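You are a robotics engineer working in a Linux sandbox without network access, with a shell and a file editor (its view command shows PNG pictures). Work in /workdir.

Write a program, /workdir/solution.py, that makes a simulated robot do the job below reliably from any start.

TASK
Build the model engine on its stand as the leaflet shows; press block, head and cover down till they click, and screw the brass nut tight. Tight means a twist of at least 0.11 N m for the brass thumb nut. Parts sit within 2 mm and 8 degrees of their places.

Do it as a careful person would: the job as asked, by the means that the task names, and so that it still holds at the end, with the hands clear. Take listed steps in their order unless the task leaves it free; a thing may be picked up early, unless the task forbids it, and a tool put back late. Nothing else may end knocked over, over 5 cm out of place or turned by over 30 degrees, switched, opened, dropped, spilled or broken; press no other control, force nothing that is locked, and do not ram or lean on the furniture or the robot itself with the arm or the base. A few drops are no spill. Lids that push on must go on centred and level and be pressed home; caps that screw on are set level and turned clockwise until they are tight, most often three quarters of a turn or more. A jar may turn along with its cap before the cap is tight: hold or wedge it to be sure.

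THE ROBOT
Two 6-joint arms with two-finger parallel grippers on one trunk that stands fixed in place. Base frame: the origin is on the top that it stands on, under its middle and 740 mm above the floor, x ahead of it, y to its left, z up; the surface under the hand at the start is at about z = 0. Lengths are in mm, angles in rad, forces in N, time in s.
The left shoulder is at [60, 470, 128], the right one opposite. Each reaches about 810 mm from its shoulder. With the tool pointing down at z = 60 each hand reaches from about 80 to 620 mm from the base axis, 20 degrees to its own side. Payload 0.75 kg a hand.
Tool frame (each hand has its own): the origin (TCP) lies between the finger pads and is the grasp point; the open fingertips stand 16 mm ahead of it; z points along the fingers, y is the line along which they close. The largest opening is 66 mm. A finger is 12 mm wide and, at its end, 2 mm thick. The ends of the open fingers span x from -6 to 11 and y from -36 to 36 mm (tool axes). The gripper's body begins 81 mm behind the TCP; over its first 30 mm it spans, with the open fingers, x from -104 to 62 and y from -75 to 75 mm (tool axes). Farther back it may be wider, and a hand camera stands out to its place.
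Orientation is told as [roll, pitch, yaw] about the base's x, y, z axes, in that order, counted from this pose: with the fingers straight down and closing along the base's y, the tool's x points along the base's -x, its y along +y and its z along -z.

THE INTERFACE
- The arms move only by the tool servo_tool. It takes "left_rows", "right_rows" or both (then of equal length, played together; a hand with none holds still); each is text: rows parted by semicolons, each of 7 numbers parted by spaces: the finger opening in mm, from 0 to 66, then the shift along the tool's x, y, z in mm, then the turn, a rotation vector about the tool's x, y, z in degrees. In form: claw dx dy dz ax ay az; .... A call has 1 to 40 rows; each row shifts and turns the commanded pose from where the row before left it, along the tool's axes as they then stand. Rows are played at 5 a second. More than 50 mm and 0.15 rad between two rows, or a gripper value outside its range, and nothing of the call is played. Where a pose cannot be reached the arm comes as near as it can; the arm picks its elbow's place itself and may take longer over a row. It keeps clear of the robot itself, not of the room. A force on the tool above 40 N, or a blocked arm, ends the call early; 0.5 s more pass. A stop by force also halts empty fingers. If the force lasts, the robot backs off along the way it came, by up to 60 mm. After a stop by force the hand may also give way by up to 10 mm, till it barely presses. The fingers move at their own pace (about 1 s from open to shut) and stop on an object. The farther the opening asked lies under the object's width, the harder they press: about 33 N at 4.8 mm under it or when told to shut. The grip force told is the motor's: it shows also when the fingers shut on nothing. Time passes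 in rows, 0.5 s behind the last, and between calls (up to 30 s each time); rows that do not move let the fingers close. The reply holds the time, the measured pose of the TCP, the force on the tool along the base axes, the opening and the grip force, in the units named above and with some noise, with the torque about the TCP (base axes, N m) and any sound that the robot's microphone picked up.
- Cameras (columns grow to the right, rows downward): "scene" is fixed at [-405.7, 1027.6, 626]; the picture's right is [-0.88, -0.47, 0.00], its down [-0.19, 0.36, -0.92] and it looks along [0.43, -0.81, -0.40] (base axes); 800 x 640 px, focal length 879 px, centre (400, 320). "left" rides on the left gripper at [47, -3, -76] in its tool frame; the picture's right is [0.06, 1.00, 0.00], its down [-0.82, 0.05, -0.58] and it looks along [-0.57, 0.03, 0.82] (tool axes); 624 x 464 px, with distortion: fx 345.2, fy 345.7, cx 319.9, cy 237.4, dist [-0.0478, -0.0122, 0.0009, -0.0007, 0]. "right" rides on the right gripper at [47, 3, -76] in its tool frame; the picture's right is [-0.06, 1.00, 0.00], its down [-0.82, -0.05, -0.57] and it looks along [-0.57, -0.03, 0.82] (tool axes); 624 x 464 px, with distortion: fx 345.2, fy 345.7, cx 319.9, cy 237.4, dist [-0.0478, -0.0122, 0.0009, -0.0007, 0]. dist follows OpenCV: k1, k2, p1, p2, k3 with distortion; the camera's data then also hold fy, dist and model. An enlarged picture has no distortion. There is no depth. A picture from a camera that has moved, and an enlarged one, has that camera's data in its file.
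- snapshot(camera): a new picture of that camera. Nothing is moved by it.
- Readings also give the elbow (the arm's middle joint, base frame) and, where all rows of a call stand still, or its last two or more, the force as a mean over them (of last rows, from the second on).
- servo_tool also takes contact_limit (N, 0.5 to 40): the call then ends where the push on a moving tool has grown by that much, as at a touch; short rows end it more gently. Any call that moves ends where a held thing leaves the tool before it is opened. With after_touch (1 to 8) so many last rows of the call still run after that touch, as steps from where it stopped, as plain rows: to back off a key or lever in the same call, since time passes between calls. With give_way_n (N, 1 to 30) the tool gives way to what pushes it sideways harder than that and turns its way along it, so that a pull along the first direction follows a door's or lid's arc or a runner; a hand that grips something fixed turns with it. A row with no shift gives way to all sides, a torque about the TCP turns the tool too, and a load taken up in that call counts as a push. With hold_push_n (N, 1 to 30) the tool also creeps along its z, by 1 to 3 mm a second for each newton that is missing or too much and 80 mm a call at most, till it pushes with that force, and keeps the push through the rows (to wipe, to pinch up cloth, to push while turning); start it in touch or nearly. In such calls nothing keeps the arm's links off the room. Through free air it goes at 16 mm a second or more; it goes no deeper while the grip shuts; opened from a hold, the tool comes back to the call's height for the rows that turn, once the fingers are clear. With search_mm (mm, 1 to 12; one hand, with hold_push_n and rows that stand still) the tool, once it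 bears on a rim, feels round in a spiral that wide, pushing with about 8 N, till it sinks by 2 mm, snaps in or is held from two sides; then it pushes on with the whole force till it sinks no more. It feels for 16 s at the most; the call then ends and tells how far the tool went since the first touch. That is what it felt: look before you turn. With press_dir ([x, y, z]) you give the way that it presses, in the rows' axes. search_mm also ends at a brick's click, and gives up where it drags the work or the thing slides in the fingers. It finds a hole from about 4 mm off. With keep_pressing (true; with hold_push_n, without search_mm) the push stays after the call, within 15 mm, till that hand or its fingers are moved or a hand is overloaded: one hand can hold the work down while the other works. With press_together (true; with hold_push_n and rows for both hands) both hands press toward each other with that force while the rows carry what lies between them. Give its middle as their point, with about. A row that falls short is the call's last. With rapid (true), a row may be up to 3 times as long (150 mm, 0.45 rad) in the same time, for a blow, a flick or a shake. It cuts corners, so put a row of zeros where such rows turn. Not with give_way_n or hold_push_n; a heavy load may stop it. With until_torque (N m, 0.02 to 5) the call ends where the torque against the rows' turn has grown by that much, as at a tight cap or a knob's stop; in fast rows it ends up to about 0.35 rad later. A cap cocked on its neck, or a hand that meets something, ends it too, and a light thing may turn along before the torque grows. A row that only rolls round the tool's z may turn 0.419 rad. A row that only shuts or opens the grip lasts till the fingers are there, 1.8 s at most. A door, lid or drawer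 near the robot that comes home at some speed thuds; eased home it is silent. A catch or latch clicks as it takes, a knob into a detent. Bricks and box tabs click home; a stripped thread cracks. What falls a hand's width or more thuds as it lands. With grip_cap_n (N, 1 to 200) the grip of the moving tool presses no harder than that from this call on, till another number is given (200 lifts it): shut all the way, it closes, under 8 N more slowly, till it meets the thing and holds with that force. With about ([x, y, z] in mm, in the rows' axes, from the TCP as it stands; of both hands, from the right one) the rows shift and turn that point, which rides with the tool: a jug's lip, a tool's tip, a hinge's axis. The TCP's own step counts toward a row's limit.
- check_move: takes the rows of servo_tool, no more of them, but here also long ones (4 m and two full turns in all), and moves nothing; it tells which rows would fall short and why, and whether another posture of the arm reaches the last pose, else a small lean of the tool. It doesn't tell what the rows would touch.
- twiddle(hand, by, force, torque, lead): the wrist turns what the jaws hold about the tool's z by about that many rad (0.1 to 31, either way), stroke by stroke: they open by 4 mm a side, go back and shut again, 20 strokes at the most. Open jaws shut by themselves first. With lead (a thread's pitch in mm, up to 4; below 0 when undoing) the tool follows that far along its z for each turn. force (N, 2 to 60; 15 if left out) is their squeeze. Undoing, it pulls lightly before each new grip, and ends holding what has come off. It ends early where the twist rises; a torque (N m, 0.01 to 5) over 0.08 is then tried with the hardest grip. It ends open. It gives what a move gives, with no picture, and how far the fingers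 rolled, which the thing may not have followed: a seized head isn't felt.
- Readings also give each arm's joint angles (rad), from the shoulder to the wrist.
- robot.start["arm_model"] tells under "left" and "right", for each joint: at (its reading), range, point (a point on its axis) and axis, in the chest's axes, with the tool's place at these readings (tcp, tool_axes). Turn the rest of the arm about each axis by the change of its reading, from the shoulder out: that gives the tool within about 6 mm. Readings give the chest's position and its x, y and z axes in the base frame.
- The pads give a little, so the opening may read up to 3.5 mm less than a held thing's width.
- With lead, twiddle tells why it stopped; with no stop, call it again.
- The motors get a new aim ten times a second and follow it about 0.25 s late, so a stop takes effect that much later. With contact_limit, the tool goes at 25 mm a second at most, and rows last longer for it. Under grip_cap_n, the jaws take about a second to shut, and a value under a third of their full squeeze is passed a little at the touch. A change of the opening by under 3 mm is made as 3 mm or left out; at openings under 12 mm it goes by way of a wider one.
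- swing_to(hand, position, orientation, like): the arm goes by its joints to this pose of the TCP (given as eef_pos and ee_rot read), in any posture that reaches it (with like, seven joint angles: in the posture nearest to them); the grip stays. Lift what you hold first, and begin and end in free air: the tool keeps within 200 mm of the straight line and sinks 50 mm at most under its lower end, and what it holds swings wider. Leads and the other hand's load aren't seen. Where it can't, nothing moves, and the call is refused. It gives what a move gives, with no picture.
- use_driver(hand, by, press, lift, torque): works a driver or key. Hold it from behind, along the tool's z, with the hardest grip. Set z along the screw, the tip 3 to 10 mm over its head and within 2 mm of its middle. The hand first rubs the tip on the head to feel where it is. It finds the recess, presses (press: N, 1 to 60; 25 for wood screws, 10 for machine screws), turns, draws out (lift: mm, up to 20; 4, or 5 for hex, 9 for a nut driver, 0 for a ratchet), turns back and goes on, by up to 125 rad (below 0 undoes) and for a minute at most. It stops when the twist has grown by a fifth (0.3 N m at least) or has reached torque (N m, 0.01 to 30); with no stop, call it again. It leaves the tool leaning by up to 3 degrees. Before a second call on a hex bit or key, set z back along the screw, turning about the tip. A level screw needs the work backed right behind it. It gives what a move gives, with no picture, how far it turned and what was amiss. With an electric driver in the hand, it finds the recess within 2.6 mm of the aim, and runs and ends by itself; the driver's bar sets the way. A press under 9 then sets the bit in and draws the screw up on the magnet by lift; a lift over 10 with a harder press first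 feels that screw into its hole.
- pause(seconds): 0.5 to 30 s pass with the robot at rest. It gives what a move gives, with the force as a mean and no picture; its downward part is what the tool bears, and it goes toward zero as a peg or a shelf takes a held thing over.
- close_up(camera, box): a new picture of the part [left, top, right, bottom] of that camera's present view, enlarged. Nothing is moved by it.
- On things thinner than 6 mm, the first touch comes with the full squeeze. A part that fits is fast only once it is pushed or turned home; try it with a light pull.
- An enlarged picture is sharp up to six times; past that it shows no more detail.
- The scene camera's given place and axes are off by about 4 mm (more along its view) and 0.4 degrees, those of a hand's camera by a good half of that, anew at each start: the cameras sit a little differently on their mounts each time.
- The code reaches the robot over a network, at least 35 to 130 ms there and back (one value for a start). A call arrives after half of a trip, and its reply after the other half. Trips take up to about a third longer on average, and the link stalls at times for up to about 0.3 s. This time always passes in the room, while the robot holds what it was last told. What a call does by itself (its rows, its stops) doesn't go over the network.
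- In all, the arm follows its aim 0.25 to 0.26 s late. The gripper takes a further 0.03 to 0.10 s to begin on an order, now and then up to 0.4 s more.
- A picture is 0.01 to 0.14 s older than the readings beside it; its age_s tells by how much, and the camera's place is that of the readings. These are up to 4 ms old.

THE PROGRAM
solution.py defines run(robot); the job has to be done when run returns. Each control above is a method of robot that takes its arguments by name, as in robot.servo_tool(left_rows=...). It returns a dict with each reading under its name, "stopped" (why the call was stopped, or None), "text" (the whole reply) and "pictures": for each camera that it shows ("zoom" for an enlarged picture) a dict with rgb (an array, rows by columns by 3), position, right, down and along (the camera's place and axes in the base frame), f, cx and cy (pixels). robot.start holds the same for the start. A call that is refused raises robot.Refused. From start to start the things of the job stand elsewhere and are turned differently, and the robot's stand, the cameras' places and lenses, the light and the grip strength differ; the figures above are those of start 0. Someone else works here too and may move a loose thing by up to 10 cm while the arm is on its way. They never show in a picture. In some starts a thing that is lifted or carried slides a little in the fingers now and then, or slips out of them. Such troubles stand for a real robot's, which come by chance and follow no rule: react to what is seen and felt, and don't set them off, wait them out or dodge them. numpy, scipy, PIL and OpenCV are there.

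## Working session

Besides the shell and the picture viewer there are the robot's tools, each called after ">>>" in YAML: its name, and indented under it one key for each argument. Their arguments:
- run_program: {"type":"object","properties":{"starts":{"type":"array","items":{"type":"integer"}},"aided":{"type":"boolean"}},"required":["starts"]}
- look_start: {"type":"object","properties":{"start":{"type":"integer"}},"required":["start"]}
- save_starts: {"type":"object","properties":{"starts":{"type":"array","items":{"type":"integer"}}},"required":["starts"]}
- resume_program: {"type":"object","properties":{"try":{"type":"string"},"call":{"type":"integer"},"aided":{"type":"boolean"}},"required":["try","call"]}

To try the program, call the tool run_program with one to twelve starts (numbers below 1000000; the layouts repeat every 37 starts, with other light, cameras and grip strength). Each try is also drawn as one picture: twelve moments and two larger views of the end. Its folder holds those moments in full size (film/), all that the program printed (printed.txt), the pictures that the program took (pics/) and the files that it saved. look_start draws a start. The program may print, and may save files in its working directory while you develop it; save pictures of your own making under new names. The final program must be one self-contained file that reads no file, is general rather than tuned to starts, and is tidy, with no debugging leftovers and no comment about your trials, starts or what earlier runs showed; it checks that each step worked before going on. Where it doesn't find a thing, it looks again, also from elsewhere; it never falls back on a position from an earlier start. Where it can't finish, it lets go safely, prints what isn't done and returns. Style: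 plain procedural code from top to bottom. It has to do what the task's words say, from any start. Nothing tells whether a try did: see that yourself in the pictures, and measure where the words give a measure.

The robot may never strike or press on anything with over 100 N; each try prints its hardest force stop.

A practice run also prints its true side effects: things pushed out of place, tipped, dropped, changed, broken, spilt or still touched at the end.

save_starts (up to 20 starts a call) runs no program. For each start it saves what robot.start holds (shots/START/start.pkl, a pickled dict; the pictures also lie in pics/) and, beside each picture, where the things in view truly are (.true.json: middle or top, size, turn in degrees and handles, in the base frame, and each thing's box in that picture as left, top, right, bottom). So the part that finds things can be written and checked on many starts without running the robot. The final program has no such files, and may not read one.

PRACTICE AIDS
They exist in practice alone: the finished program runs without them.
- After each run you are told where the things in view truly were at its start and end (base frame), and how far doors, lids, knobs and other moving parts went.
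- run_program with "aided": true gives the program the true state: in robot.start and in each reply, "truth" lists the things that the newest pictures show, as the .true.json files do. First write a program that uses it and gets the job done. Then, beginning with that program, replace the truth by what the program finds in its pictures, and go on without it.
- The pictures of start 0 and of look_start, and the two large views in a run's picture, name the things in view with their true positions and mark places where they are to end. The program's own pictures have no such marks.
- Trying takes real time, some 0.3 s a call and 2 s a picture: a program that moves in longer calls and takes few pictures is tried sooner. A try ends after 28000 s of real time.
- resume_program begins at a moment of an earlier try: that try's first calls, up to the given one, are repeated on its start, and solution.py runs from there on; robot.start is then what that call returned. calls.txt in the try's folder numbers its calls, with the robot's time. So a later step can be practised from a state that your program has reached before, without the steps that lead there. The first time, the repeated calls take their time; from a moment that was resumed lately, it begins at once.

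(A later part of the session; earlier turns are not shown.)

```bash
cd /workdir && ls && wc -l src/* && cat b.sh && cat src/00_base.py src/10_shape.py src/20_parts.py
```

```text
an1.py
an2.py
an3.py
an4.py
an5.py
an6.py
b.sh
build.sh
cache
dev.py
dims.py
ev.py
ev.sh
exp1.py
exp2.py
exp3.py
exp4.py
fingers.py
lg.sh
loc007.pkl
mk.sh
mkcache.py
mkthings.py
mock.py
models.tpl
mont.py
old
orth.py
pics
plot.py
rp.py
runs
shots
solution.py
src
start0
sub.py
survey.py
survey2.py
sv.py
t1.py
t2.py
tri.py
v
views009.pkl
x_exp.py
x_log.py
x_probe.py
x_survey.py
x_try.py
   97 src/00_base.py
  131 src/10_shape.py
  142 src/20_parts.py
  138 src/30_vision.py
  285 src/40_arm.py
  192 src/50_see.py
  183 src/60_find.py
  125 src/70_plan.py
  184 src/75_look.py
  225 src/80_hand.py
  101 src/90_job.py
 1803 total
#!/bin/bash
# b.sh [until kind] [resume run/stateN]
cd /workdir; ./build.sh x_log.py x_try.py; echo "UNTIL='$1'; RESUME='/workdir/runs/$2.pkl'" >> solution.py
"""Builds the model engine on its stand, in the leaflet's order.

The hand cameras do all the measuring. The mat's grid and the stand tell where a hand truly is; simple models of the
parts, fitted to colours and edges, tell where the parts lie, how they sit in the fingers and whether they are home.
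Lengths are in mm and angles in rad. A pose is a 4 x 4 matrix, a small motion six numbers (shift, then turn).
"""
import itertools
from types import SimpleNamespace as Record

import cv2
import numpy as np
from scipy.ndimage import gaussian_filter1d
from scipy.optimize import least_squares
from scipy.spatial.transform import Rotation

# ---------------------------------------------------------------------------------------------------------------------
# Poses
# ---------------------------------------------------------------------------------------------------------------------

X, Y, Z = np.eye(3)
DOWN = np.diag([-1.0, 1.0, -1.0])
DICE = np.random.default_rng(1)
norm = np.linalg.norm


def unit(v):
    return v / np.maximum(norm(v, axis=-1, keepdims=True), 1e-9)


def rot(v):
    return Rotation.from_rotvec(np.nan_to_num(v).reshape(-1, 3)).as_matrix().reshape(np.shape(v) + (3,))


def rotvec(R):
    return Rotation.from_matrix(R.reshape(-1, 3, 3)).as_rotvec().reshape(R.shape[:-1])


def pose(R=np.eye(3), p=(0, 0, 0)):
    T = np.zeros(np.broadcast_shapes(np.shape(R)[:-2], np.shape(p)[:-1]) + (4, 4))
    T[..., :3, :3], T[..., :3, 3], T[..., 3, 3] = R, p, 1
    return T


def shift(x, y, z):
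    return pose(p=(x, y, z))


def turn(v):
    return pose(rot(v))


def inv(T):
    return np.linalg.inv(T)


def apply(T, points):
    return np.asarray(points, float) @ np.swapaxes(T[..., :3, :3], -1, -2) + T[..., None, :3, 3]


def point(T, p):
    return T[..., :3, :3] @ np.asarray(p, float) + T[..., :3, 3]


def nudge(T, motion):
    """The pose shifted, and turned about its own origin, along the outer axes."""
    return pose(rot(motion[..., 3:]) @ T[..., :3, :3], T[..., :3, 3] + motion[..., :3])


def offset(A, B):
    """The motion that nudges A into B."""
    return np.concatenate([(B - A)[..., :3, 3], rotvec(B[..., :3, :3] @ np.swapaxes(A[..., :3, :3], -1, -2))], -1)


def angle(a, b):
    return np.arccos(np.clip(np.sum(a * b, -1), -1, 1))


def swing(a, b):
    """The least turn that takes direction a to direction b."""
    return rot(unit(np.cross(a, b + [1e-7, 2e-7, 3e-7])) * angle(a, b)[..., None])


def spread(shifts, turns, R=np.eye(3)):
    """The covariance of a motion, from its standard deviations along the axes R."""
    A = np.kron(np.eye(2), R) * np.r_[shifts * np.ones(3), turns * np.ones(3)]
    return A @ A.T


def climb(score, T, doubt, rounds, count):
    """Seeks the best pose by drawing ever closer round the best guesses. score rates many poses at once."""
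    for _ in range(rounds):
        motions = DICE.normal(size=(count, 6)) @ np.linalg.cholesky(doubt).T
        best = motions[np.argsort(-score(nudge(T, motions)))[:count // 6]]
        T, doubt = nudge(T, best.mean(0)), 0.3 * doubt + 0.7 * best.T @ best / len(best)
    return T


# ---------------------------------------------------------------------------------------------------------------------
# Shapes: solids (for hiding and for clearance), marks (edges and lines to look for) and skin (painted surface points)
# ---------------------------------------------------------------------------------------------------------------------

EDGE, DARK_LINE, LIGHT_LINE = range(3)
PLAIN, GREEN, WOOD, BROWN, BLUE, RED, ORANGE, YELLOW, BRASS, GREY, DARK, STEEL = range(12)


def spaced(a, b, step):
    count = max(1, int(norm(np.subtract(b, a)) / step + 0.51))
    return np.linspace(a, b, 2 * count + 1)[1::2]


def line(a, b, look=EDGE, step=4):
    P = spaced(a, b, step)
    return [("marks", np.c_[P, np.tile([*unit(np.subtract(b, a)), look], (len(P), 1))])]


def ring(radius, at, look=EDGE):
    a = spaced(0, 2 * np.pi, min(0.6, 2.5 / radius))
    out = np.c_[np.cos(a), np.sin(a), 0 * a]
    return [("marks", np.c_[apply(at, out * radius), np.cross(Z, out) @ at[:3, :3].T, 0 * a + look])]


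def frame(low, high, step=4):
    corners = np.array(list(itertools.product(*zip(low, high))), float)
    pairs = [(a, b) for a, b in itertools.combinations(np.unique(corners, axis=0), 2) if np.sum(a != b) == 1]
    return sum((line(a, b, step=step) for a, b in pairs), [])


def slab(low, high, paint=PLAIN):
    low, high = np.minimum(low, high), np.maximum(low, high)
    size = high - low
    pieces = [("solids", [[*shift(*-(low + high) / 2).ravel(), *size / 2, 0, 0]])]
    for axis, side in itertools.product(range(3), (-1, 1)):
        ticks = [spaced(a, b, max(6, (b - a) / 25)) for a, b in zip(low, high)]
        ticks[axis] = [high[axis] if side > 0 else low[axis]]
        P = np.array(list(itertools.product(*ticks)))
        facet = [*np.eye(3)[axis] * side, size.prod() / size[axis] / len(P), paint]
        pieces.append(("skin", np.c_[P, np.tile(facet, (len(P), 1))]))
    return pieces


def box(low, high, paint=PLAIN):
    return slab(low, high, paint) + frame(low, high)


def lathe(profile, side=PLAIN, face=None, at=np.eye(4), rims=None):
    """A round solid from its profile of (radius, height) pairs; rims lists the pairs that show as an edge."""
    pieces = []
    closed = [(0, profile[0][1]), *profile, (0, profile[-1][1])]
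    for (r0, z0), (r1, z1) in zip(closed, closed[1:]):
        if z1 > z0:
            wide = max(r0, r1)
            place = inv(at @ shift(0, 0, (z0 + z1) / 2))
            pieces.append(("solids", [[*place.ravel(), wide, wide, (z1 - z0) / 2, r0, r1]]))
        slope = unit(np.array([z1 - z0, r0 - r1]))
        levels = spaced((r0, z0), (r1, z1), 3.5)
        for r, z in levels:
            a = spaced(0, 2 * np.pi, min(1, 3.5 / r))
            out = np.c_[np.cos(a), np.sin(a), 0 * a]
            area = 2 * np.pi * r * np.hypot(r1 - r0, z1 - z0) / len(levels) / len(a)
            paint = side if z1 > z0 or face is None else face
            normals = (out * slope[0] + Z * slope[1]) @ at[:3, :3].T
            pieces.append(("skin", np.c_[apply(at, out * r + Z * z), normals, 0 * a + area, 0 * a + paint]))
    for index in range(len(profile)) if rims is None else rims:
        pieces += ring(profile[index][0], at @ shift(0, 0, profile[index][1]))
    return pieces


def rod(radius, z0, z1, side=PLAIN, face=None, at=np.eye(4), rims=None):
    return lathe([(radius, z0), (radius, z1)], side, face, at, rims)


def within(solids, points):
    """The points in each solid's own frame, as an array of solids by 3 by points."""
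    into = solids[:, :16].reshape(-1, 4, 4)
    return into[:, :3, :3] @ np.transpose(points) + into[:, :3, 3:]


def pierce(solids, start, end, grow):
    """For each solid and each line from start to end, the share of the line that lies before it: 1 for a miss."""
    half = np.maximum(solids[:, 16:19, None] + grow, 1e-3)
    r0, r1 = solids[:, 19:20], solids[:, 20:21]
    p = within(solids, start)
    d = within(solids, end) - p + 1e-9
    middle, reach = -p / d, half / abs(d)
    near, far = np.maximum((middle - reach).max(1), 0), np.minimum((middle + reach).min(1), 1)
    met = r0 + r1 == 0
    if not met.all():
        closest = -np.sum(p[:, :2] * d[:, :2], 1) / np.sum(d[:, :2] ** 2, 1)
        for t in near, np.clip(closest, near, far), far:
            x, y, z = np.moveaxis(p + t[:, None] * d, 1, 0)
            met = met | (x * x + y * y < ((r0 + r1) / 2 + (r1 - r0) / 2 * z / half[:, 2] + grow) ** 2)
    return np.where(met & (near < far), near, 1)


def distance(solids, points):
    """How far each point is outside the solids."""
    p = within(solids, points)
    beyond = abs(p) - solids[:, 16:19, None]
    turned = solids[:, 19] > 0
    beyond[turned, 0] = norm(p[turned, :2], axis=1) - solids[turned, 16:17]
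    beyond[turned, 1] = -np.inf
    return (norm(np.maximum(beyond, 0), axis=1) + np.minimum(beyond.max(1), 0)).min(0)


def shape(*groups):
    solids, marks, skin = (np.vstack([rows for name, rows in sum(groups, []) if name == key] + [np.zeros((0, width))])
                           for key, width in (("solids", 21), ("marks", 7), ("skin", 8)))
    skin = DICE.permutation(skin[distance(solids, skin[:, :3] + 2.1 * skin[:, 3:6]) > 0])
    middle = (skin[:, :3].min(0) + skin[:, :3].max(0)) / 2
    return Record(solids=solids, marks=marks, skin=skin, middle=middle, half=np.ptp(skin[:, :3], axis=0) / 2,
                  radius=norm(skin[:, :3] - middle, axis=1).max() + 3)


def contours(solids, eye):
    """Marks along the lines where round solids curve out of the eye's sight."""
    rows = [np.zeros((0, 7))]
    for solid in solids[(solids[:, 19] > 0) & (solids[:, 18] > 0.9)]:
        into, half, r0, r1 = solid[:16].reshape(4, 4), *solid[18:]
        e = point(into, eye)
        cosine = ((r0 + r1) / 2 + (r1 - r0) / 2 * e[2] / half) / max(np.hypot(e[0], e[1]), 1e-6)
        if abs(cosine) < 0.95:
            for a in np.arctan2(e[1], e[0]) + np.arccos(cosine) * np.array([-1, 1]):
                out = np.array([np.cos(a), np.sin(a), 0])
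                ends = (np.array([out * r0 - Z * half, out * r1 + Z * half]) - into[:3, 3]) @ into[:3, :3]
                rows.append(line(*ends, step=2.5)[0][1])
    return np.vstack(rows)


# ---------------------------------------------------------------------------------------------------------------------
# The kit. The world's frame is the mat's: origin in the middle of its top, x to the robot's right, y away from it.
# Round parts have their axis along their own z.
# ---------------------------------------------------------------------------------------------------------------------

MAT = np.array([318.0, 148.0])
TABLE = -10.0
BORES = (-42, -14, 14, 42)
SIDES = (-1, 1)
CORNERS = list(itertools.product(SIDES, SIDES))
RACKS = dict(piston=[(x, -108, 27) for x in (-285, -237, -189, -141)], boot=[(x, -118, 13) for x in (135, 177, 219, 261)])
SUMP = shift(0, -72, 58)


def dowels(z):
    return sum((lathe([(2.5, z), (2.5, z + 5), (0.7, z + 9)], STEEL, at=shift(s * 61, -19, 0)) for s in SIDES), [])


def mat_shape():
    pitch = MAT / (16, 7.5)
    grid = [line((x, -118, 0), (x, 138, 0), LIGHT_LINE, 9.9) for x in np.arange(-15, 16) * pitch[0]]
    grid += [line((-298 if y > -118 else -100, y, 0), (298, y, 0), LIGHT_LINE, 9.9) for y in np.arange(-6.5, 7) * pitch[1]]
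    racks = [box((-303, -122, 0), (-123, -94, 27), WOOD), box((119.5, -131, 0), (277, -105, 13), WOOD)]
    racks += [ring(radius, shift(*p)) for kind, radius in (("piston", 6.4), ("boot", 4.5)) for p in RACKS[kind]]
    cradles = [(x, -35, 5.5, 13, 19, 29) for x in (-279, -157)]
    cradles += [(x, y, 3.5, 10, 11, 19) for x in (150, 260) for y in (-62, -12)]
    for x, y, gap, wide, bed, top in cradles:
        racks += [slab((x - 4, y - gap, 0), (x + 4, y + gap, bed), WOOD)]
        racks += [slab((x - 4, y + s * gap, 0), (x + 4, y + s * wide, top), WOOD) for s in SIDES]
    return shape(frame((*-MAT, 0), (*MAT, 0), 5), *grid, *racks)


def plinth_shape():
    return shape(slab((-95, -48, -58), (95, 78, -41.3)), frame((-95, -48, -41.3), (95, 78, -41.3)))


def sump_shape():
    ends = [box((s * 56, t * 6.7, -18), (s * 66, t * 27, 0)) for s, t in CORNERS]
    walls = [box((-56, s * 21, -18), (56, s * 27, 0)) for s in SIDES]
    return shape(slab((-66, -28, -41), (66, 28, -18)), rod(3.5, -41, 74, at=shift(0, 58, 0)), *ends, *walls, dowels(0))


def crank_shape():
    webs = [rod(13.6, x + s * 7.5 - 2.25, x + s * 7.5 + 2.25, DARK) for x in BORES for s in SIDES]
    return shape(rod(22.7, -76, -68, DARK), lathe([(12.9, 67.3), (10.9, 72), (12.9, 76)], DARK, rims=(0, 2)),
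                 rod(5, -68, -52, STEEL, rims=()), rod(5, 52, 67.3, STEEL, rims=()), *webs)


def cam_shape():
    lobes = [rod(4.7, x + s * 3.5 - 2, x + s * 3.5 + 2, DARK) for x in BORES for s in SIDES]
    collars = [rod(6.2, s * 49.5 - 1.5, s * 49.5 + 1.5, STEEL) for s in SIDES]
    return shape(rod(3, -59.4, 68, STEEL), rod(11.2, 68, 76, BRASS), *lobes, *collars)


def block_shape():
    bores = [ring(12.4, shift(x, 0, 66)) for x in BORES]
    plugs = [rod(5.7, 27, 27.8, BRASS, at=shift(x, 0, 42) @ turn(X * np.pi / 2), rims=(1,)) for x in BORES]
    _, *outside = box((-66, -27, 0), (66, 27, 66), BLUE)
    inside = [slab((-66, a, 0), (66, b, top))[0] for a, b, top in ((-27, -12.4, 66), (-27, 27, 64.5), (12.4, 27, 66))]
    return shape(outside, inside, frame((-56, -21, 0), (56, 21, 0)), *bores, *plugs, dowels(66))


def head_shape():
    tappets = [rod(3.1, 24, 26, BRASS, at=shift(x + s * 5, t * 14, 0), rims=(1,)) for x in BORES for s, t in CORNERS]
    forks = [slab((s * 52, t * 14 + u * 3.4, 24), (s * 58, t * 14 + u * 9, 39), STEEL) for s, t in CORNERS for u in SIDES]
    stud = shift(0, 58, 0)
    return shape(box((-66, -27, 0), (66, 27, 24), STEEL), slab((-21, 27, 6), (21, 44, 20), STEEL),
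                 slab((-13, 45, 8), (13, 71, 28), BRASS), rod(14, 28, 30, STEEL, GREY, stud, rims=(1,)),
                 rod(2.4, 30, 57, STEEL, at=stud, rims=()), *tappets, *forks)


def cover_shape():
    holes = [ring(4.3, shift(x, 0, 28)) for x in BORES]
    stripes = [line((-60, s * y + t * 0.6, 28.6), (60, s * y + t * 0.6, 28.6), step=12)
               for s, t in CORNERS for y in (13, 17, 21)]
    notches = [frame((66, s * 9.5, 0), (66, s * 18.5, 18), 2) for s in SIDES]
    return shape(box((-66, -27, 0), (66, 27, 28), RED), *holes, *stripes, *notches)


def piston_shape():
    return shape(lathe([(10, 1), (11.6, 3), (11.6, 22.2), (10.9, 23)], STEEL, rims=(0, 3)),
                 lathe([(2, -23), (5.4, -20), (5.4, -17.5), (3.3, -14.5), (3.3, 1)], STEEL, rims=(0, 1)),
                 *[ring(11.6, shift(0, 0, z), DARK_LINE) for z in (15, 17.5, 20)])


def boot_shape():
    return shape(lathe([(7, -2.4), (7, 10.9), (5.5, 13)], YELLOW),
                 lathe([(2.2, -12.8), (4, -10.3), (4, -2.4)], GREY, rims=(0, 2)))


def cleaner_shape():
    return shape(rod(25, -7, -5, STEEL, GREY), rod(24, -5, 5, ORANGE, rims=()), rod(25, 5, 7, STEEL, GREY),
                 *[ring(3, shift(0, 0, s * 7)) for s in SIDES])


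def nut_shape():
    return shape(lathe([(12.4, -2.5), (13, -1.8), (13, 5.7), (12.4, 6.5)], BRASS, rims=(1, 3)),
                 rod(6, -6.5, -2.5, BRASS, rims=(0,)), *[ring(2.8, shift(0, 0, s * 6.5)) for s in SIDES])


def room_shape():
    """The table, the board under the mat, and the space behind the leaflet that the arms stay out of."""
    return shape(slab((-900, -600, -60), (900, 600, TABLE)), slab((*-MAT - 2, TABLE), (*MAT + 2, 0)),
                 slab((-900, 380, TABLE), (900, 600, 900)), slab((-900, 170, 520), (900, 600, 900)))


def robot_shape():
    """The arms' feet and the camera mast, in the robot's base frame."""
    feet = [lathe([(112, 0), (112, 22), (66, 22), (66, 85), (50, 85), (50, 160)], DARK, at=shift(60, s * 470, 0), rims=())
            for s in SIDES]
    heels = [slab((-140, s * 415, 0), (0, s * 525, 60)) for s in SIDES]
    return shape(*feet, *heels, lathe([(52, 0), (52, 70), (38, 70), (38, 120)], rims=()),
                 rod(25, 0, 700, at=shift(0, 0, 100) @ turn(-0.3 * Y), rims=()))


def leaflet_shape():
    """The sheet, leaning back on its wedge."""
    corners = [(-210, 0, 4.5), (210, 0, 4.5), (210, 140, 266), (-210, 140, 266)]
    wedge = [slab((-210, 0.53 * z, z), (210, 193, z + 12)) for z in range(0, 264, 12)]
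    return shape(*wedge, *[line(corners[k - 1], corners[k], step=8) for k in range(4)])


def finger_corners(width, back):
    """The corners of one finger's cross-section, so far back from its tip."""
    return np.array([(2.5 + s * (4.4 + 0.3 * back), width / 2 + y, 15.3 - back)
                     for s in SIDES for y in (0.085 * back - 0.4, min(2.2 + 0.4 * back, 27))])


def finger_shape():
    return shape(*[slab(finger_corners(0, back)[0], finger_corners(0, back)[3] + 5 * Z) for back in range(5, 90, 5)])


def palm_shape():
    return shape(slab((-28, -75, -104), (35, 75, -73)), slab((-108, -28, -130), (62, 28, -77)), rod(42, -240, -100))


SHAPES = dict(room=room_shape(), robot=robot_shape(), leaflet=leaflet_shape(), mat=mat_shape(), plinth=plinth_shape(),
              sump=sump_shape(), crank=crank_shape(), block=block_shape(), piston=piston_shape(), head=head_shape(), cam=cam_shape(),
              cover=cover_shape(), boot=boot_shape(), cleaner=cleaner_shape(), nut=nut_shape(), finger=finger_shape(),
              palm=palm_shape(), forearm=shape(rod(45, 0, 300)))
```

```bash
cd /workdir && cat src/30_vision.py src/40_arm.py
```

```text
# ---------------------------------------------------------------------------------------------------------------------
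# Pictures, and fitting poses to their edges
# ---------------------------------------------------------------------------------------------------------------------

def make_view(picture):
    axes = Rotation.from_matrix(np.array([picture["right"], picture["down"], picture["along"]]).T).as_matrix()
    rgb = np.asarray(picture["rgb"], np.float32)
    return Record(T=pose(axes, picture["position"]), rgb=rgb, free=np.ones(rgb.shape[:2], np.float32),
                  mat=0 * rgb[..., 0], screens=[], focal=np.array([picture["f"], picture.get("fy", picture["f"])]),
                  centre=np.array([picture["cx"], picture["cy"]]) - 0.5, lens=np.array(picture.get("dist", np.zeros(5))))


def project(view, P):
    Q = (P - view.T[:3, 3]) @ view.T[:3, :3]
    depth = np.maximum(Q[..., 2], 1e-3)
    x, y = Q[..., 0] / depth, Q[..., 1] / depth
    if view.lens.any():
        k1, k2, p1, p2 = view.lens[:4]
        x, y = np.clip(x, -9, 9), np.clip(y, -9, 9)
        r2 = np.minimum(x * x + y * y, 2.2)
        gain = 1 + k1 * r2 + k2 * r2 * r2 + 2 * p1 * y + 2 * p2 * x
        x, y = x * gain + p2 * r2, y * gain + p1 * r2
    return np.stack([x, y], -1) * view.focal + view.centre


def sight(view, pixels):
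    """The directions in which these pixels look."""
    flat = (np.reshape(pixels, (-1, 1, 2)) - view.centre) / view.focal
    flat = cv2.undistortPoints(flat, np.eye(3), view.lens)[:, 0]
    return unit(np.c_[flat, np.ones(len(flat))]) @ view.T[:3, :3].T


def sample(image, pixels):
    grid = np.clip(pixels, -9, 9999).reshape(len(pixels), -1, 2).astype(np.float32) if pixels.size else None
    values = cv2.remap(image, grid, None, cv2.INTER_LINEAR) if pixels.size else np.zeros(0)
    return values.reshape(pixels.shape[:-1] + image.shape[2:])


def open_share(P, eye, things, grow=-0.2):
    """The share of the way from the eye to each point that the things leave open."""
    way, share = unit(eye - P), np.ones(len(P))
    for thing in things:
        form, back = SHAPES[thing.kind], inv(thing.T)
        ahead = point(thing.T, form.middle) - eye
        near = ahead @ ahead - (way @ ahead) ** 2 < (form.radius + grow) ** 2
        if near.any():
            entries = pierce(form.solids, apply(back, [eye]), apply(back, P[near]), grow)
            share[near] = np.minimum(share[near], entries.min(0))
    return share


def hidden(P, eye, things):
    return open_share(P, eye, things) < 1


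def marks_in(view, shown, others=()):
    """The marks of the shown things that this view can see: rows of point, direction and look."""
    eye, rows = view.T[:3, 3], []
    for thing in shown:
        form, T = SHAPES[thing.kind], thing.T
        marks = np.vstack([form.marks, contours(form.solids, point(inv(T), eye))])
        rows.append(np.c_[apply(T, marks[:, :3]), marks[:, 3:6] @ T[:3, :3].T, marks[:, 6]])
    marks = np.vstack(rows)
    pixels = project(view, marks[:, :3])
    marks = marks[(sample(view.free, pixels) > 0.99) & ((marks[:, 6] != LIGHT_LINE) | (sample(view.mat, pixels) > 0.9))]
    marks = marks[abs(np.sum(unit(eye - marks[:, :3]) * marks[:, 3:6], 1)) < 0.96]
    return marks[~hidden(marks[:, :3], eye, [*shown, *others, *view.screens])]


def edges_near(view, marks, pivot, doubt):
    """For each mark: its travel across itself for a motion, and the places and strengths of the edges beside it."""
    P, look = marks[:, :3], marks[:, 6:]
    at = project(view, P)
    slopes = np.stack([project(view, P + 0.05 * axis) - at for axis in np.eye(3)], 1) / 0.05
    along = unit(np.einsum("ni,nij->nj", marks[:, 3:6], slopes))
    across = along[:, ::-1] * [1, -1]
    scale = np.maximum(1, 0.17 * view.focal[0] / norm(P - view.T[:3, 3], axis=1))[:, None]
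    rate = np.einsum("nij,nj->ni", slopes, across) / scale
    J = np.c_[rate, np.cross(P - pivot, rate)]
    reach = np.clip(2.5 * np.percentile(np.sqrt(np.sum(J @ doubt * J, 1)), 80), 3, 45)
    steps = np.arange(-int(reach) - 3, int(reach) + 3.1, 0.5)
    path = at[:, None] + (across * scale)[:, None] * steps[:, None]
    sideways = along * scale * np.where(look == LIGHT_LINE, 1.8, 0.9)
    colours = sum(sample(view.rgb, path + k * sideways[:, None]) for k in range(-2, 3)) / 5
    slope = norm(gaussian_filter1d(colours, 1.4, axis=1, order=1), axis=-1) / 2.2
    bend = gaussian_filter1d(colours.mean(-1), 2.4, axis=1, order=2, truncate=6) * 4
    strength = np.where(look == EDGE, slope, np.where(look == DARK_LINE, bend / 2, -1.5 * bend * sample(view.mat, path)))
    clear = gaussian_filter1d(sample(view.free, path), 1.5, axis=1) > 0.95
    before, here, after = strength[:, 3:-5], strength[:, 4:-4], strength[:, 5:-3]
    peaks = np.where((here > before) & (here >= after) & (here > 0.3) & clear[:, 4:-4], here, 0)
    places = steps[4:-4] + np.clip(0.25 * (after - before) / np.maximum(2 * here - before - after, 1e-6), -1, 1)
    best = np.argsort(-peaks, axis=1)[:, :3 + int(reach / 6)]
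    peaks = np.take_along_axis(peaks, best, 1)
    return J, np.take_along_axis(places, best, 1), peaks ** 2 / (1 + peaks ** 2)


def best_motion(J, places, strengths, so_far, doubt, starts):
    """The motion that lays most marks on edges, with its covariance and each mark's support."""
    stiffness = np.linalg.inv(doubt)
    tries = np.random.default_rng(len(J)).normal(size=(starts, 6)) @ np.linalg.cholesky(doubt).T
    tries[0] = 0
    widest = np.clip(0.3 * np.sqrt(np.sum(J @ doubt * J, 1)).mean(), 1.2, 6) if starts > 1 else 1.2
    products = (J[:, :, None] * J[:, None]).reshape(-1, 36)
    for width in np.geomspace(widest, 0.6, 8):
        misses = places - (tries @ J.T)[..., None]
        pulls = strengths * np.exp(-0.5 * np.minimum((misses / width) ** 2, 60))
        nearest = pulls.argmax(-1)[..., None]
        support, miss = (np.take_along_axis(a, nearest, -1)[..., 0] for a in (pulls, misses))
        strain = (tries + so_far) @ stiffness
        keep = np.argsort(np.sum(strain * (tries + so_far), 1) * 0.3 - support.sum(1))[:(len(tries) + 1) // 2]
        weights = support[keep] / (0.6 * width + 0.15) ** 2
        firmness = (weights @ products).reshape(-1, 6, 6) + stiffness
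        tries = tries[keep] + np.linalg.solve(firmness, ((weights * miss[keep]) @ J - strain[keep])[..., None])[..., 0]
    return tries[0], np.linalg.inv(firmness[0]), support[keep[0]]


def fit(observe, T, doubt, sense=1, starts=96):
    """Fits a pose to edges. observe(T) lists pairs of view and marks; sense is -1 where the camera is what moves."""
    result = Record(T=T, doubt=doubt, support=0.0, share=0.0)
    for window, count in [(doubt, starts), (doubt / 6, starts // 8 + 1)] * (starts > 0) + [(doubt * 0, 1)]:
        now = result.T
        found = [edges_near(view, marks, now[:3, 3], window) for view, marks in observe(now) if len(marks)]
        if not found:
            break
        most = max(places.shape[1] for _, places, _ in found)
        J = np.vstack([sense * rates for rates, _, _ in found])
        places, strengths = (np.vstack([np.pad(f[k], ((0, 0), (0, most - f[k].shape[1]))) for f in found])
                             for k in (1, 2))
        motion, left, support = best_motion(J, places, strengths, offset(T, now), doubt, count)
        result = Record(T=nudge(now, motion), doubt=left, support=support.sum(), share=support.mean())
    return result


def fit_thing(kind, T, views, doubt, others=(), starts=96):
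    return fit(lambda at: [(view, marks_in(view, [Record(kind=kind, T=at)], others)) for view in views],
               T, doubt, starts=starts)


# ---------------------------------------------------------------------------------------------------------------------
# The arms: where the motors say the tool is, where it truly is, and what it may touch
# ---------------------------------------------------------------------------------------------------------------------

JOINTS = [0, 1, 3, 4, 5, 6]
FRICTION = np.array([1.5, 12, 2.5, 1.2, 1.2, 2.5]) / 1000  # How far each joint trails its aim.
STIFFNESS = np.array([45, 265, 227, 15, 37, 10]) * 1000  # N mm for each rad.
ROUGH_BASE = pose(rot(Z * np.pi / 2), (0, -290, TABLE))

# What parts the true pose from the told one: the shoulder's pose, the tool's offset, the joints' zeros and their sag,
# and a small drift that holds only near the present posture.
SHOULDER, TOOL, ZEROS, SAG, DRIFT = slice(0, 6), slice(6, 12), slice(12, 16), slice(16, 20), slice(20, 26)
ERROR_DOUBT = np.diag(np.repeat([50, 70, 4, 0.01, 0.07, 4, 0.05, 0.025, 0.01, 0.6, 0.0025],
                                [1, 1, 1, 2, 1, 3, 3, 4, 4, 3, 3]) ** 2)


def read_pose(reply, hand):
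    return pose(Rotation.from_euler("xyz", reply[hand + "_ee_rot"]).as_matrix() @ DOWN, reply[hand + "_eef_pos"])


def make_arm(robot, hand, things):
    model = robot.start["arm_model"][hand]
    _, shoulder, _, elbow, _, wrist, _ = np.array(model["point"], float)
    upper = elbow - shoulder
    low, high = np.array(model["range"])[JOINTS].T
    arm = Record(robot=robot, hand=hand, things=things, held=None, claw=66.0, gain=np.ones(3),
                 shoulder=shoulder + robot.start["chest position"], upper=norm(upper), fore=norm(wrist - elbow),
                 tool=norm(model["tcp"] - wrist), crook=np.arctan2(upper @ np.cross(model["axis"][1], Z), upper[2]) - model["at"][1],
                 low=np.maximum(low + 0.08, [-2.3, -0.4, 0.45, -2.3, 0.25, -9]),
                 high=np.minimum(high - 0.08, [2.3, 9, 2.8, 2.3, 9, 9]),
                 bias=np.array([0, -0.008, 0, 0, 0, 0]),
                 error=np.zeros(len(ERROR_DOUBT)), doubt=ERROR_DOUBT.copy())
    take_readings(arm, robot.start)
    arm.aim = arm.last_seen = arm.q
    return arm


def take_readings(arm, reply):
    arm.reply, arm.width = reply, reply[arm.hand + "_width"]
    arm.q = backward(arm, shift(*-arm.shoulder) @ read_pose(reply, arm.hand))


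def elbow_pose(arm, q):
    upper = rot(Z * q[..., :1]) @ rot(Y * (q[..., 1:2] + arm.crook))
    return pose(upper @ rot(Y * (q[..., 2:3] - arm.crook)), upper[..., 2] * arm.upper)


def forward(arm, q):
    """The told pose of the tool at these joint angles, counted from the shoulder."""
    wrist = rot(Z * q[..., 3:4]) @ rot(Y * q[..., 4:5]) @ rot(Z * q[..., 5:6])
    return elbow_pose(arm, q) @ pose(wrist, Z * arm.fore + wrist[..., 2] * arm.tool)


def backward(arm, T):
    wrist = T[..., :3, 3] - T[..., :3, 2] * arm.tool
    x, y, z = np.moveaxis(wrist, -1, 0)
    bend = np.arccos(np.clip((x * x + y * y + z * z - arm.upper ** 2 - arm.fore ** 2) / (2 * arm.upper * arm.fore), -1, 1))
    lean = np.arctan2(np.hypot(x, y), z) - np.arctan2(arm.fore * np.sin(bend), arm.upper + arm.fore * np.cos(bend))
    q = np.stack([np.arctan2(y, x), lean - arm.crook, bend + arm.crook], -1)
    W = inv(elbow_pose(arm, q)) @ T
    return np.concatenate([q, np.stack([np.arctan2(W[..., 1, 2], W[..., 0, 2]), angle(W[..., :3, 2], Z),
                                        np.arctan2(W[..., 2, 1], -W[..., 2, 0])], -1)], -1)


def bending(arm, q, error):
    """How far the joints stand from their readings; the sag grows with the tool's lever about each."""
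    levers = forward(arm, q[..., None, :] + 1e-3 * np.eye(6)[1:5])[..., 2, 3] - forward(arm, q)[..., 2, 3, None]
    return (error[..., ZEROS] + error[..., SAG] * levers / 0.3) @ np.eye(6)[1:5]


def mounts(arm, error):
    return nudge(ROUGH_BASE @ shift(*arm.shoulder), error[..., SHOULDER]), nudge(np.eye(4), error[..., TOOL])


def tool_pose(arm, q=None, error=None):
    """Where the tool truly is."""
    q, error = arm.q if q is None else q, arm.error if error is None else error
    shoulder, tool = mounts(arm, error)
    return nudge(shoulder @ forward(arm, q + bending(arm, q, error)) @ tool, error[..., DRIFT])


def posture(arm, T):
    """The joint readings at which the tool truly has this pose."""
    shoulder, tool = mounts(arm, arm.error)
    q = backward(arm, inv(shoulder) @ nudge(T, -arm.error[DRIFT]) @ inv(tool))
    return q - bending(arm, q - bending(arm, q, arm.error), arm.error)


def leeway(arm, q):
    """How far the joints are from their limits; negative where the posture is out of reach."""
    return np.minimum(q - arm.low, arm.high - q).min(-1)


def hand_balls(width):
    """The gripper as rows of centre and radius."""
    balls = [(0, y, -88, 26) for y in range(-57, 58, 19)] + [(0, 0, z, 42) for z in (-125, -160, -200)]
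    balls += [(53, 0, -85, 17), (30, 0, -92, 24), (-48, 0, -108, 30), (-90, -14, -118, 26), (-90, 14, -118, 26)]
    for back in 1.2, 3.5, 6, 9, 13, 18, 24, 31, 40, 50, 62, 76:
        low, _, _, high = finger_corners(width, back)
        radius = (high[1] - low[1]) / 2
        balls += [(x, s * (low[1] + radius), low[2], 1.1 * radius)
                  for s in SIDES for x in np.linspace(low[0] + 0.8 * radius, high[0] - 0.8 * radius, 3)]
    return np.array(balls, float)


def gaps(centres, radii, things, far=30.0):
    """For each thing and each set of balls, the least gap between them."""
    result = np.full((len(things), len(centres)), far)
    for row, thing in zip(result, things):
        form, local = SHAPES[thing.kind], apply(inv(thing.T), centres)
        sets, balls = np.nonzero((abs(local - form.middle) - form.half).max(-1) < radii + far)
        if len(sets):
            np.minimum.at(row, sets, distance(form.solids, local[sets, balls]) - radii[balls])
    return result


def others(things, *but):
    return [thing for thing in things if not any(thing is one for one in but)]


def body(arm):
    """The arm as things that may hide or hinder."""
    tool = tool_pose(arm)
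    fingers = [tool @ shift(2.5, 0, 0) @ turn(Z * half) @ shift(-2.5, arm.width / 2, 0) for half in (0, np.pi)]
    return [*[Record(kind="finger", T=T) for T in fingers], Record(kind="palm", T=tool),
            Record(kind="forearm", T=mounts(arm, arm.error)[0] @ elbow_pose(arm, arm.q))]


def hand_gaps(arm, postures, width, things, far=30.0):
    balls = hand_balls(width)
    forearm = apply(mounts(arm, arm.error)[0] @ elbow_pose(arm, postures), Z * [[120], [180], [240]])
    centres = np.concatenate([apply(tool_pose(arm, postures), balls[:, :3]), forearm], 1)
    return gaps(centres, np.r_[balls[:, 3], 45, 45, 45], things, far)


def clearance(arm, postures):
    """The room round the hand, as it is open and with what it holds, at each posture."""
    things = others(arm.things, arm.held) + body(arm.other)
    room = hand_gaps(arm, postures, max(arm.width, arm.claw), things).min(0)
    if arm.held:
        skin = apply(tool_pose(arm, postures) @ arm.hold, SHAPES[arm.held.kind].skin[:400, :3])
        room = np.minimum(room, gaps(skin, np.full(skin.shape[1], 2.0), things).min(0))
    return room


# ---------------------------------------------------------------------------------------------------------------------
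# Moving
# ---------------------------------------------------------------------------------------------------------------------

class Setback(Exception):
    """A step did not go as meant."""


def strides(poses):
    """The rows needed between each pose and the next."""
    motions = offset(poses[:-1], poses[1:])
    return np.maximum(norm(motions[..., :3], axis=-1) / 42, norm(motions[..., 3:], axis=-1) / 0.13)


def paced(arm, corners, pace, ease=1):
    """Postures along straight lines between the corners, pace rows apart, slower at the ends if eased."""
    dense = np.vstack([np.linspace(a, b, 13) for a, b in zip(corners, corners[1:])])
    along = np.r_[0, np.cumsum(strides(forward(arm, dense)) + 1e-9)]
    count = int(along[-1] / pace) + ease
    speeds = np.minimum(np.minimum(np.arange(1, count + 1), np.arange(count, 0, -1)), ease)
    stops = np.r_[0, np.cumsum(speeds)] * along[-1] / speeds.sum()
    return np.stack([np.interp(stops, along, joint) for joint in dense.T], 1)


def play(arm, aims, **options):
    """Sends the commanded pose through these postures. Tells whether it got through without a stop."""
    poses = forward(arm, np.array(aims))
    steps = offset(np.eye(4), inv(poses[:-1]) @ poses[1:]) * np.repeat([1, 180 / np.pi], 3)
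    rows = [" ".join(f"{number:.4f}" for number in (arm.claw, *step)) for step in steps]
    for first in range(0, len(rows), 40):
        take_readings(arm, arm.robot.servo_tool(**{arm.hand + "_rows": "; ".join(rows[first:first + 40])}, **options))
        if arm.reply["stopped"]:
            break
    arm.aim = arm.q if arm.reply["stopped"] else aims[-1]
    thing = arm.held
    if thing:
        thing.T = tool_pose(arm) @ arm.hold
        if arm.width < arm.span - 5 or "left the tool" in (arm.reply["stopped"] or ""):
            arm.held, thing.astray = None, True
            raise Setback(f"the {thing.kind} has slipped from the fingers")
    return not arm.reply["stopped"]


def follow(arm, corners, pace=1.0, free=True, **options):
    """Takes the joints through the corners. Each aim leads by the friction, and by a bias that is learnt in free air."""
    aims, at = [arm.aim], arm.q
    for q in corners:
        moves = abs(q - at) > 0.0005
        aims += [np.where(moves, end + arm.bias + FRICTION * np.sign(q - at), aims[-1]) for end in (at, q)]
        at = np.where(moves, q, at)
    asked = at != arm.q
    through = play(arm, paced(arm, aims, pace, 3 if pace > 0.25 else 2), **options)
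    if free and not through:
        raise Setback(f"the {arm.hand} arm was stopped: {arm.reply['stopped']}")
    if free:
        arm.bias += (0.5 if pace < 0.3 else 0.3) * asked * np.clip(at - arm.q, -0.03, 0.03)
    return through


def slide(arm, goal, pace=0.4, **options):
    """Moves the tool in a straight line."""
    here = tool_pose(arm)
    count = 1 + int(5 * strides(np.array([here, goal]))[0])
    corners = posture(arm, nudge(here, np.linspace(0, offset(here, goal), count + 1)[1:]))
    if leeway(arm, corners).min() < min(-0.07, leeway(arm, arm.q)):
        raise Setback(f"the {arm.hand} arm does not reach that far")
    return follow(arm, corners, pace, **options)


def travel(arm, goal, beside=False):
    """Goes to a posture by the quickest clear way. The other arm makes room, unless this one is to work beside it."""
    if not beside and (tool_pose(arm, goal)[0, 3] - tool_pose(arm.other)[0, 3]) * np.sign(arm.shoulder[1]) > -380:
        park(arm.other)
    shares = np.sort(DICE.uniform(-0.4, 1.4, (200, 2, 1)).clip(0, 1), 1)
    lifts = DICE.uniform(0, 1, (200, 2, 3)) @ [[0, -0.7, 0, 0, 0.3, 0], [0, 0, -0.6, 0, 0.3, 0], [0, -0.3, 0.3, 0, 0, 0]]
    lifts[::3] = DICE.normal((0, -0.5, 0.5, 0, 0, 0), (0.3, 0.2, 0.3, 0.4, 0.4, 0.6), (67, 1, 6))
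    vias = arm.q + (goal - arm.q) * shares + lifts * np.linspace(0, 1.1, 200)[:, None, None]
    ways = np.array([[arm.q, *pair, goal] for pair in vias.clip(arm.low, arm.high)])
    ends = np.minimum(clearance(arm, np.array([arm.q, goal])) - 2, 20)
    best = (-7, None)
    for way in ways[np.argsort(strides(forward(arm, ways.swapaxes(0, 1))).sum(0))]:
        path = paced(arm, way, 0.4)
        gone = 2.5 * np.arange(len(path))
        spare = (clearance(arm, path) - np.minimum(np.minimum(ends[0] + gone, ends[1] + gone[::-1]), 24)).min()
        best = max(best, (spare, way), key=lambda pair: pair[0])
        if spare >= 0:
            break
    if best[1] is None:
        raise Setback(f"there is no clear way for the {arm.hand} arm")
    follow(arm, best[1][1:], 0.8 if arm.held else 1.0)


def park(arm):
    """Takes the arm out of the other's way."""
    goal = np.array([-0.35 * np.sign(arm.shoulder[1]), -0.3, 1.75, 0, 1.55, arm.q[5]])
    if abs(goal - arm.q).max() > 0.1:
        travel(arm, goal, beside=True)


def trim(arm, goal, spots):
    """How far the spots (tool frame) are from where the goal puts them, and the posture that brings them there.

    The shoulder sticks worst, so it stays still if a slight lean of the tool will do instead.
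    """
    spots = np.vstack([spots, np.mean(spots, 0) + 25 * np.eye(3), np.mean(spots, 0) - 25 * np.eye(3)])
    weights = np.array([1, 1, 0.35]) / np.sqrt(len(spots))
    misses = (apply(tool_pose(arm, arm.q + 1e-4 * np.eye(7, 6, -1)), spots) - apply(goal, spots)) * weights
    miss, J = misses[0].ravel(), (misses[1:] - misses[0]).reshape(6, -1).T / 1e-4
    change = -np.linalg.pinv(J * [1, 0, 1, 1, 1, 1]) @ miss
    if norm(miss + J @ change) > 0.22:
        change = -np.linalg.pinv(J) @ miss
    return norm(miss), arm.q + change


def settle(arm, goal, spots, within=0.45):
    for count in range(10):
        miss, q = trim(arm, goal, spots)
        dbg('  miss %.2f' % miss)
        if miss < within * 1.08 ** count:
            break
        follow(arm, [q], 0.2)
        if arm.reply[arm.hand + "_ft_force"][2] > 14:
            raise Setback(f"something is under the {arm.hand} hand")


def push(arm, rest, force, spot):
    """Aims beyond the resting aim, so that the spot (tool frame) presses with this force and no other."""
    J = np.diff(point(tool_pose(arm, arm.q + 1e-4 * np.tri(7, 6, -1)), spot), axis=0) / 1e-4
    return play(arm, paced(arm, [arm.aim, rest + J @ force / STIFFNESS], 0.1))


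def set_claw(arm, width, **options):
    arm.claw = float(np.clip(width, 0, 66))
    for _ in range(4):
        before = arm.width
        play(arm, [arm.aim] * 3, **options)
        if min(abs(arm.width - before), abs(arm.width - arm.claw)) < 0.5:
            break
```

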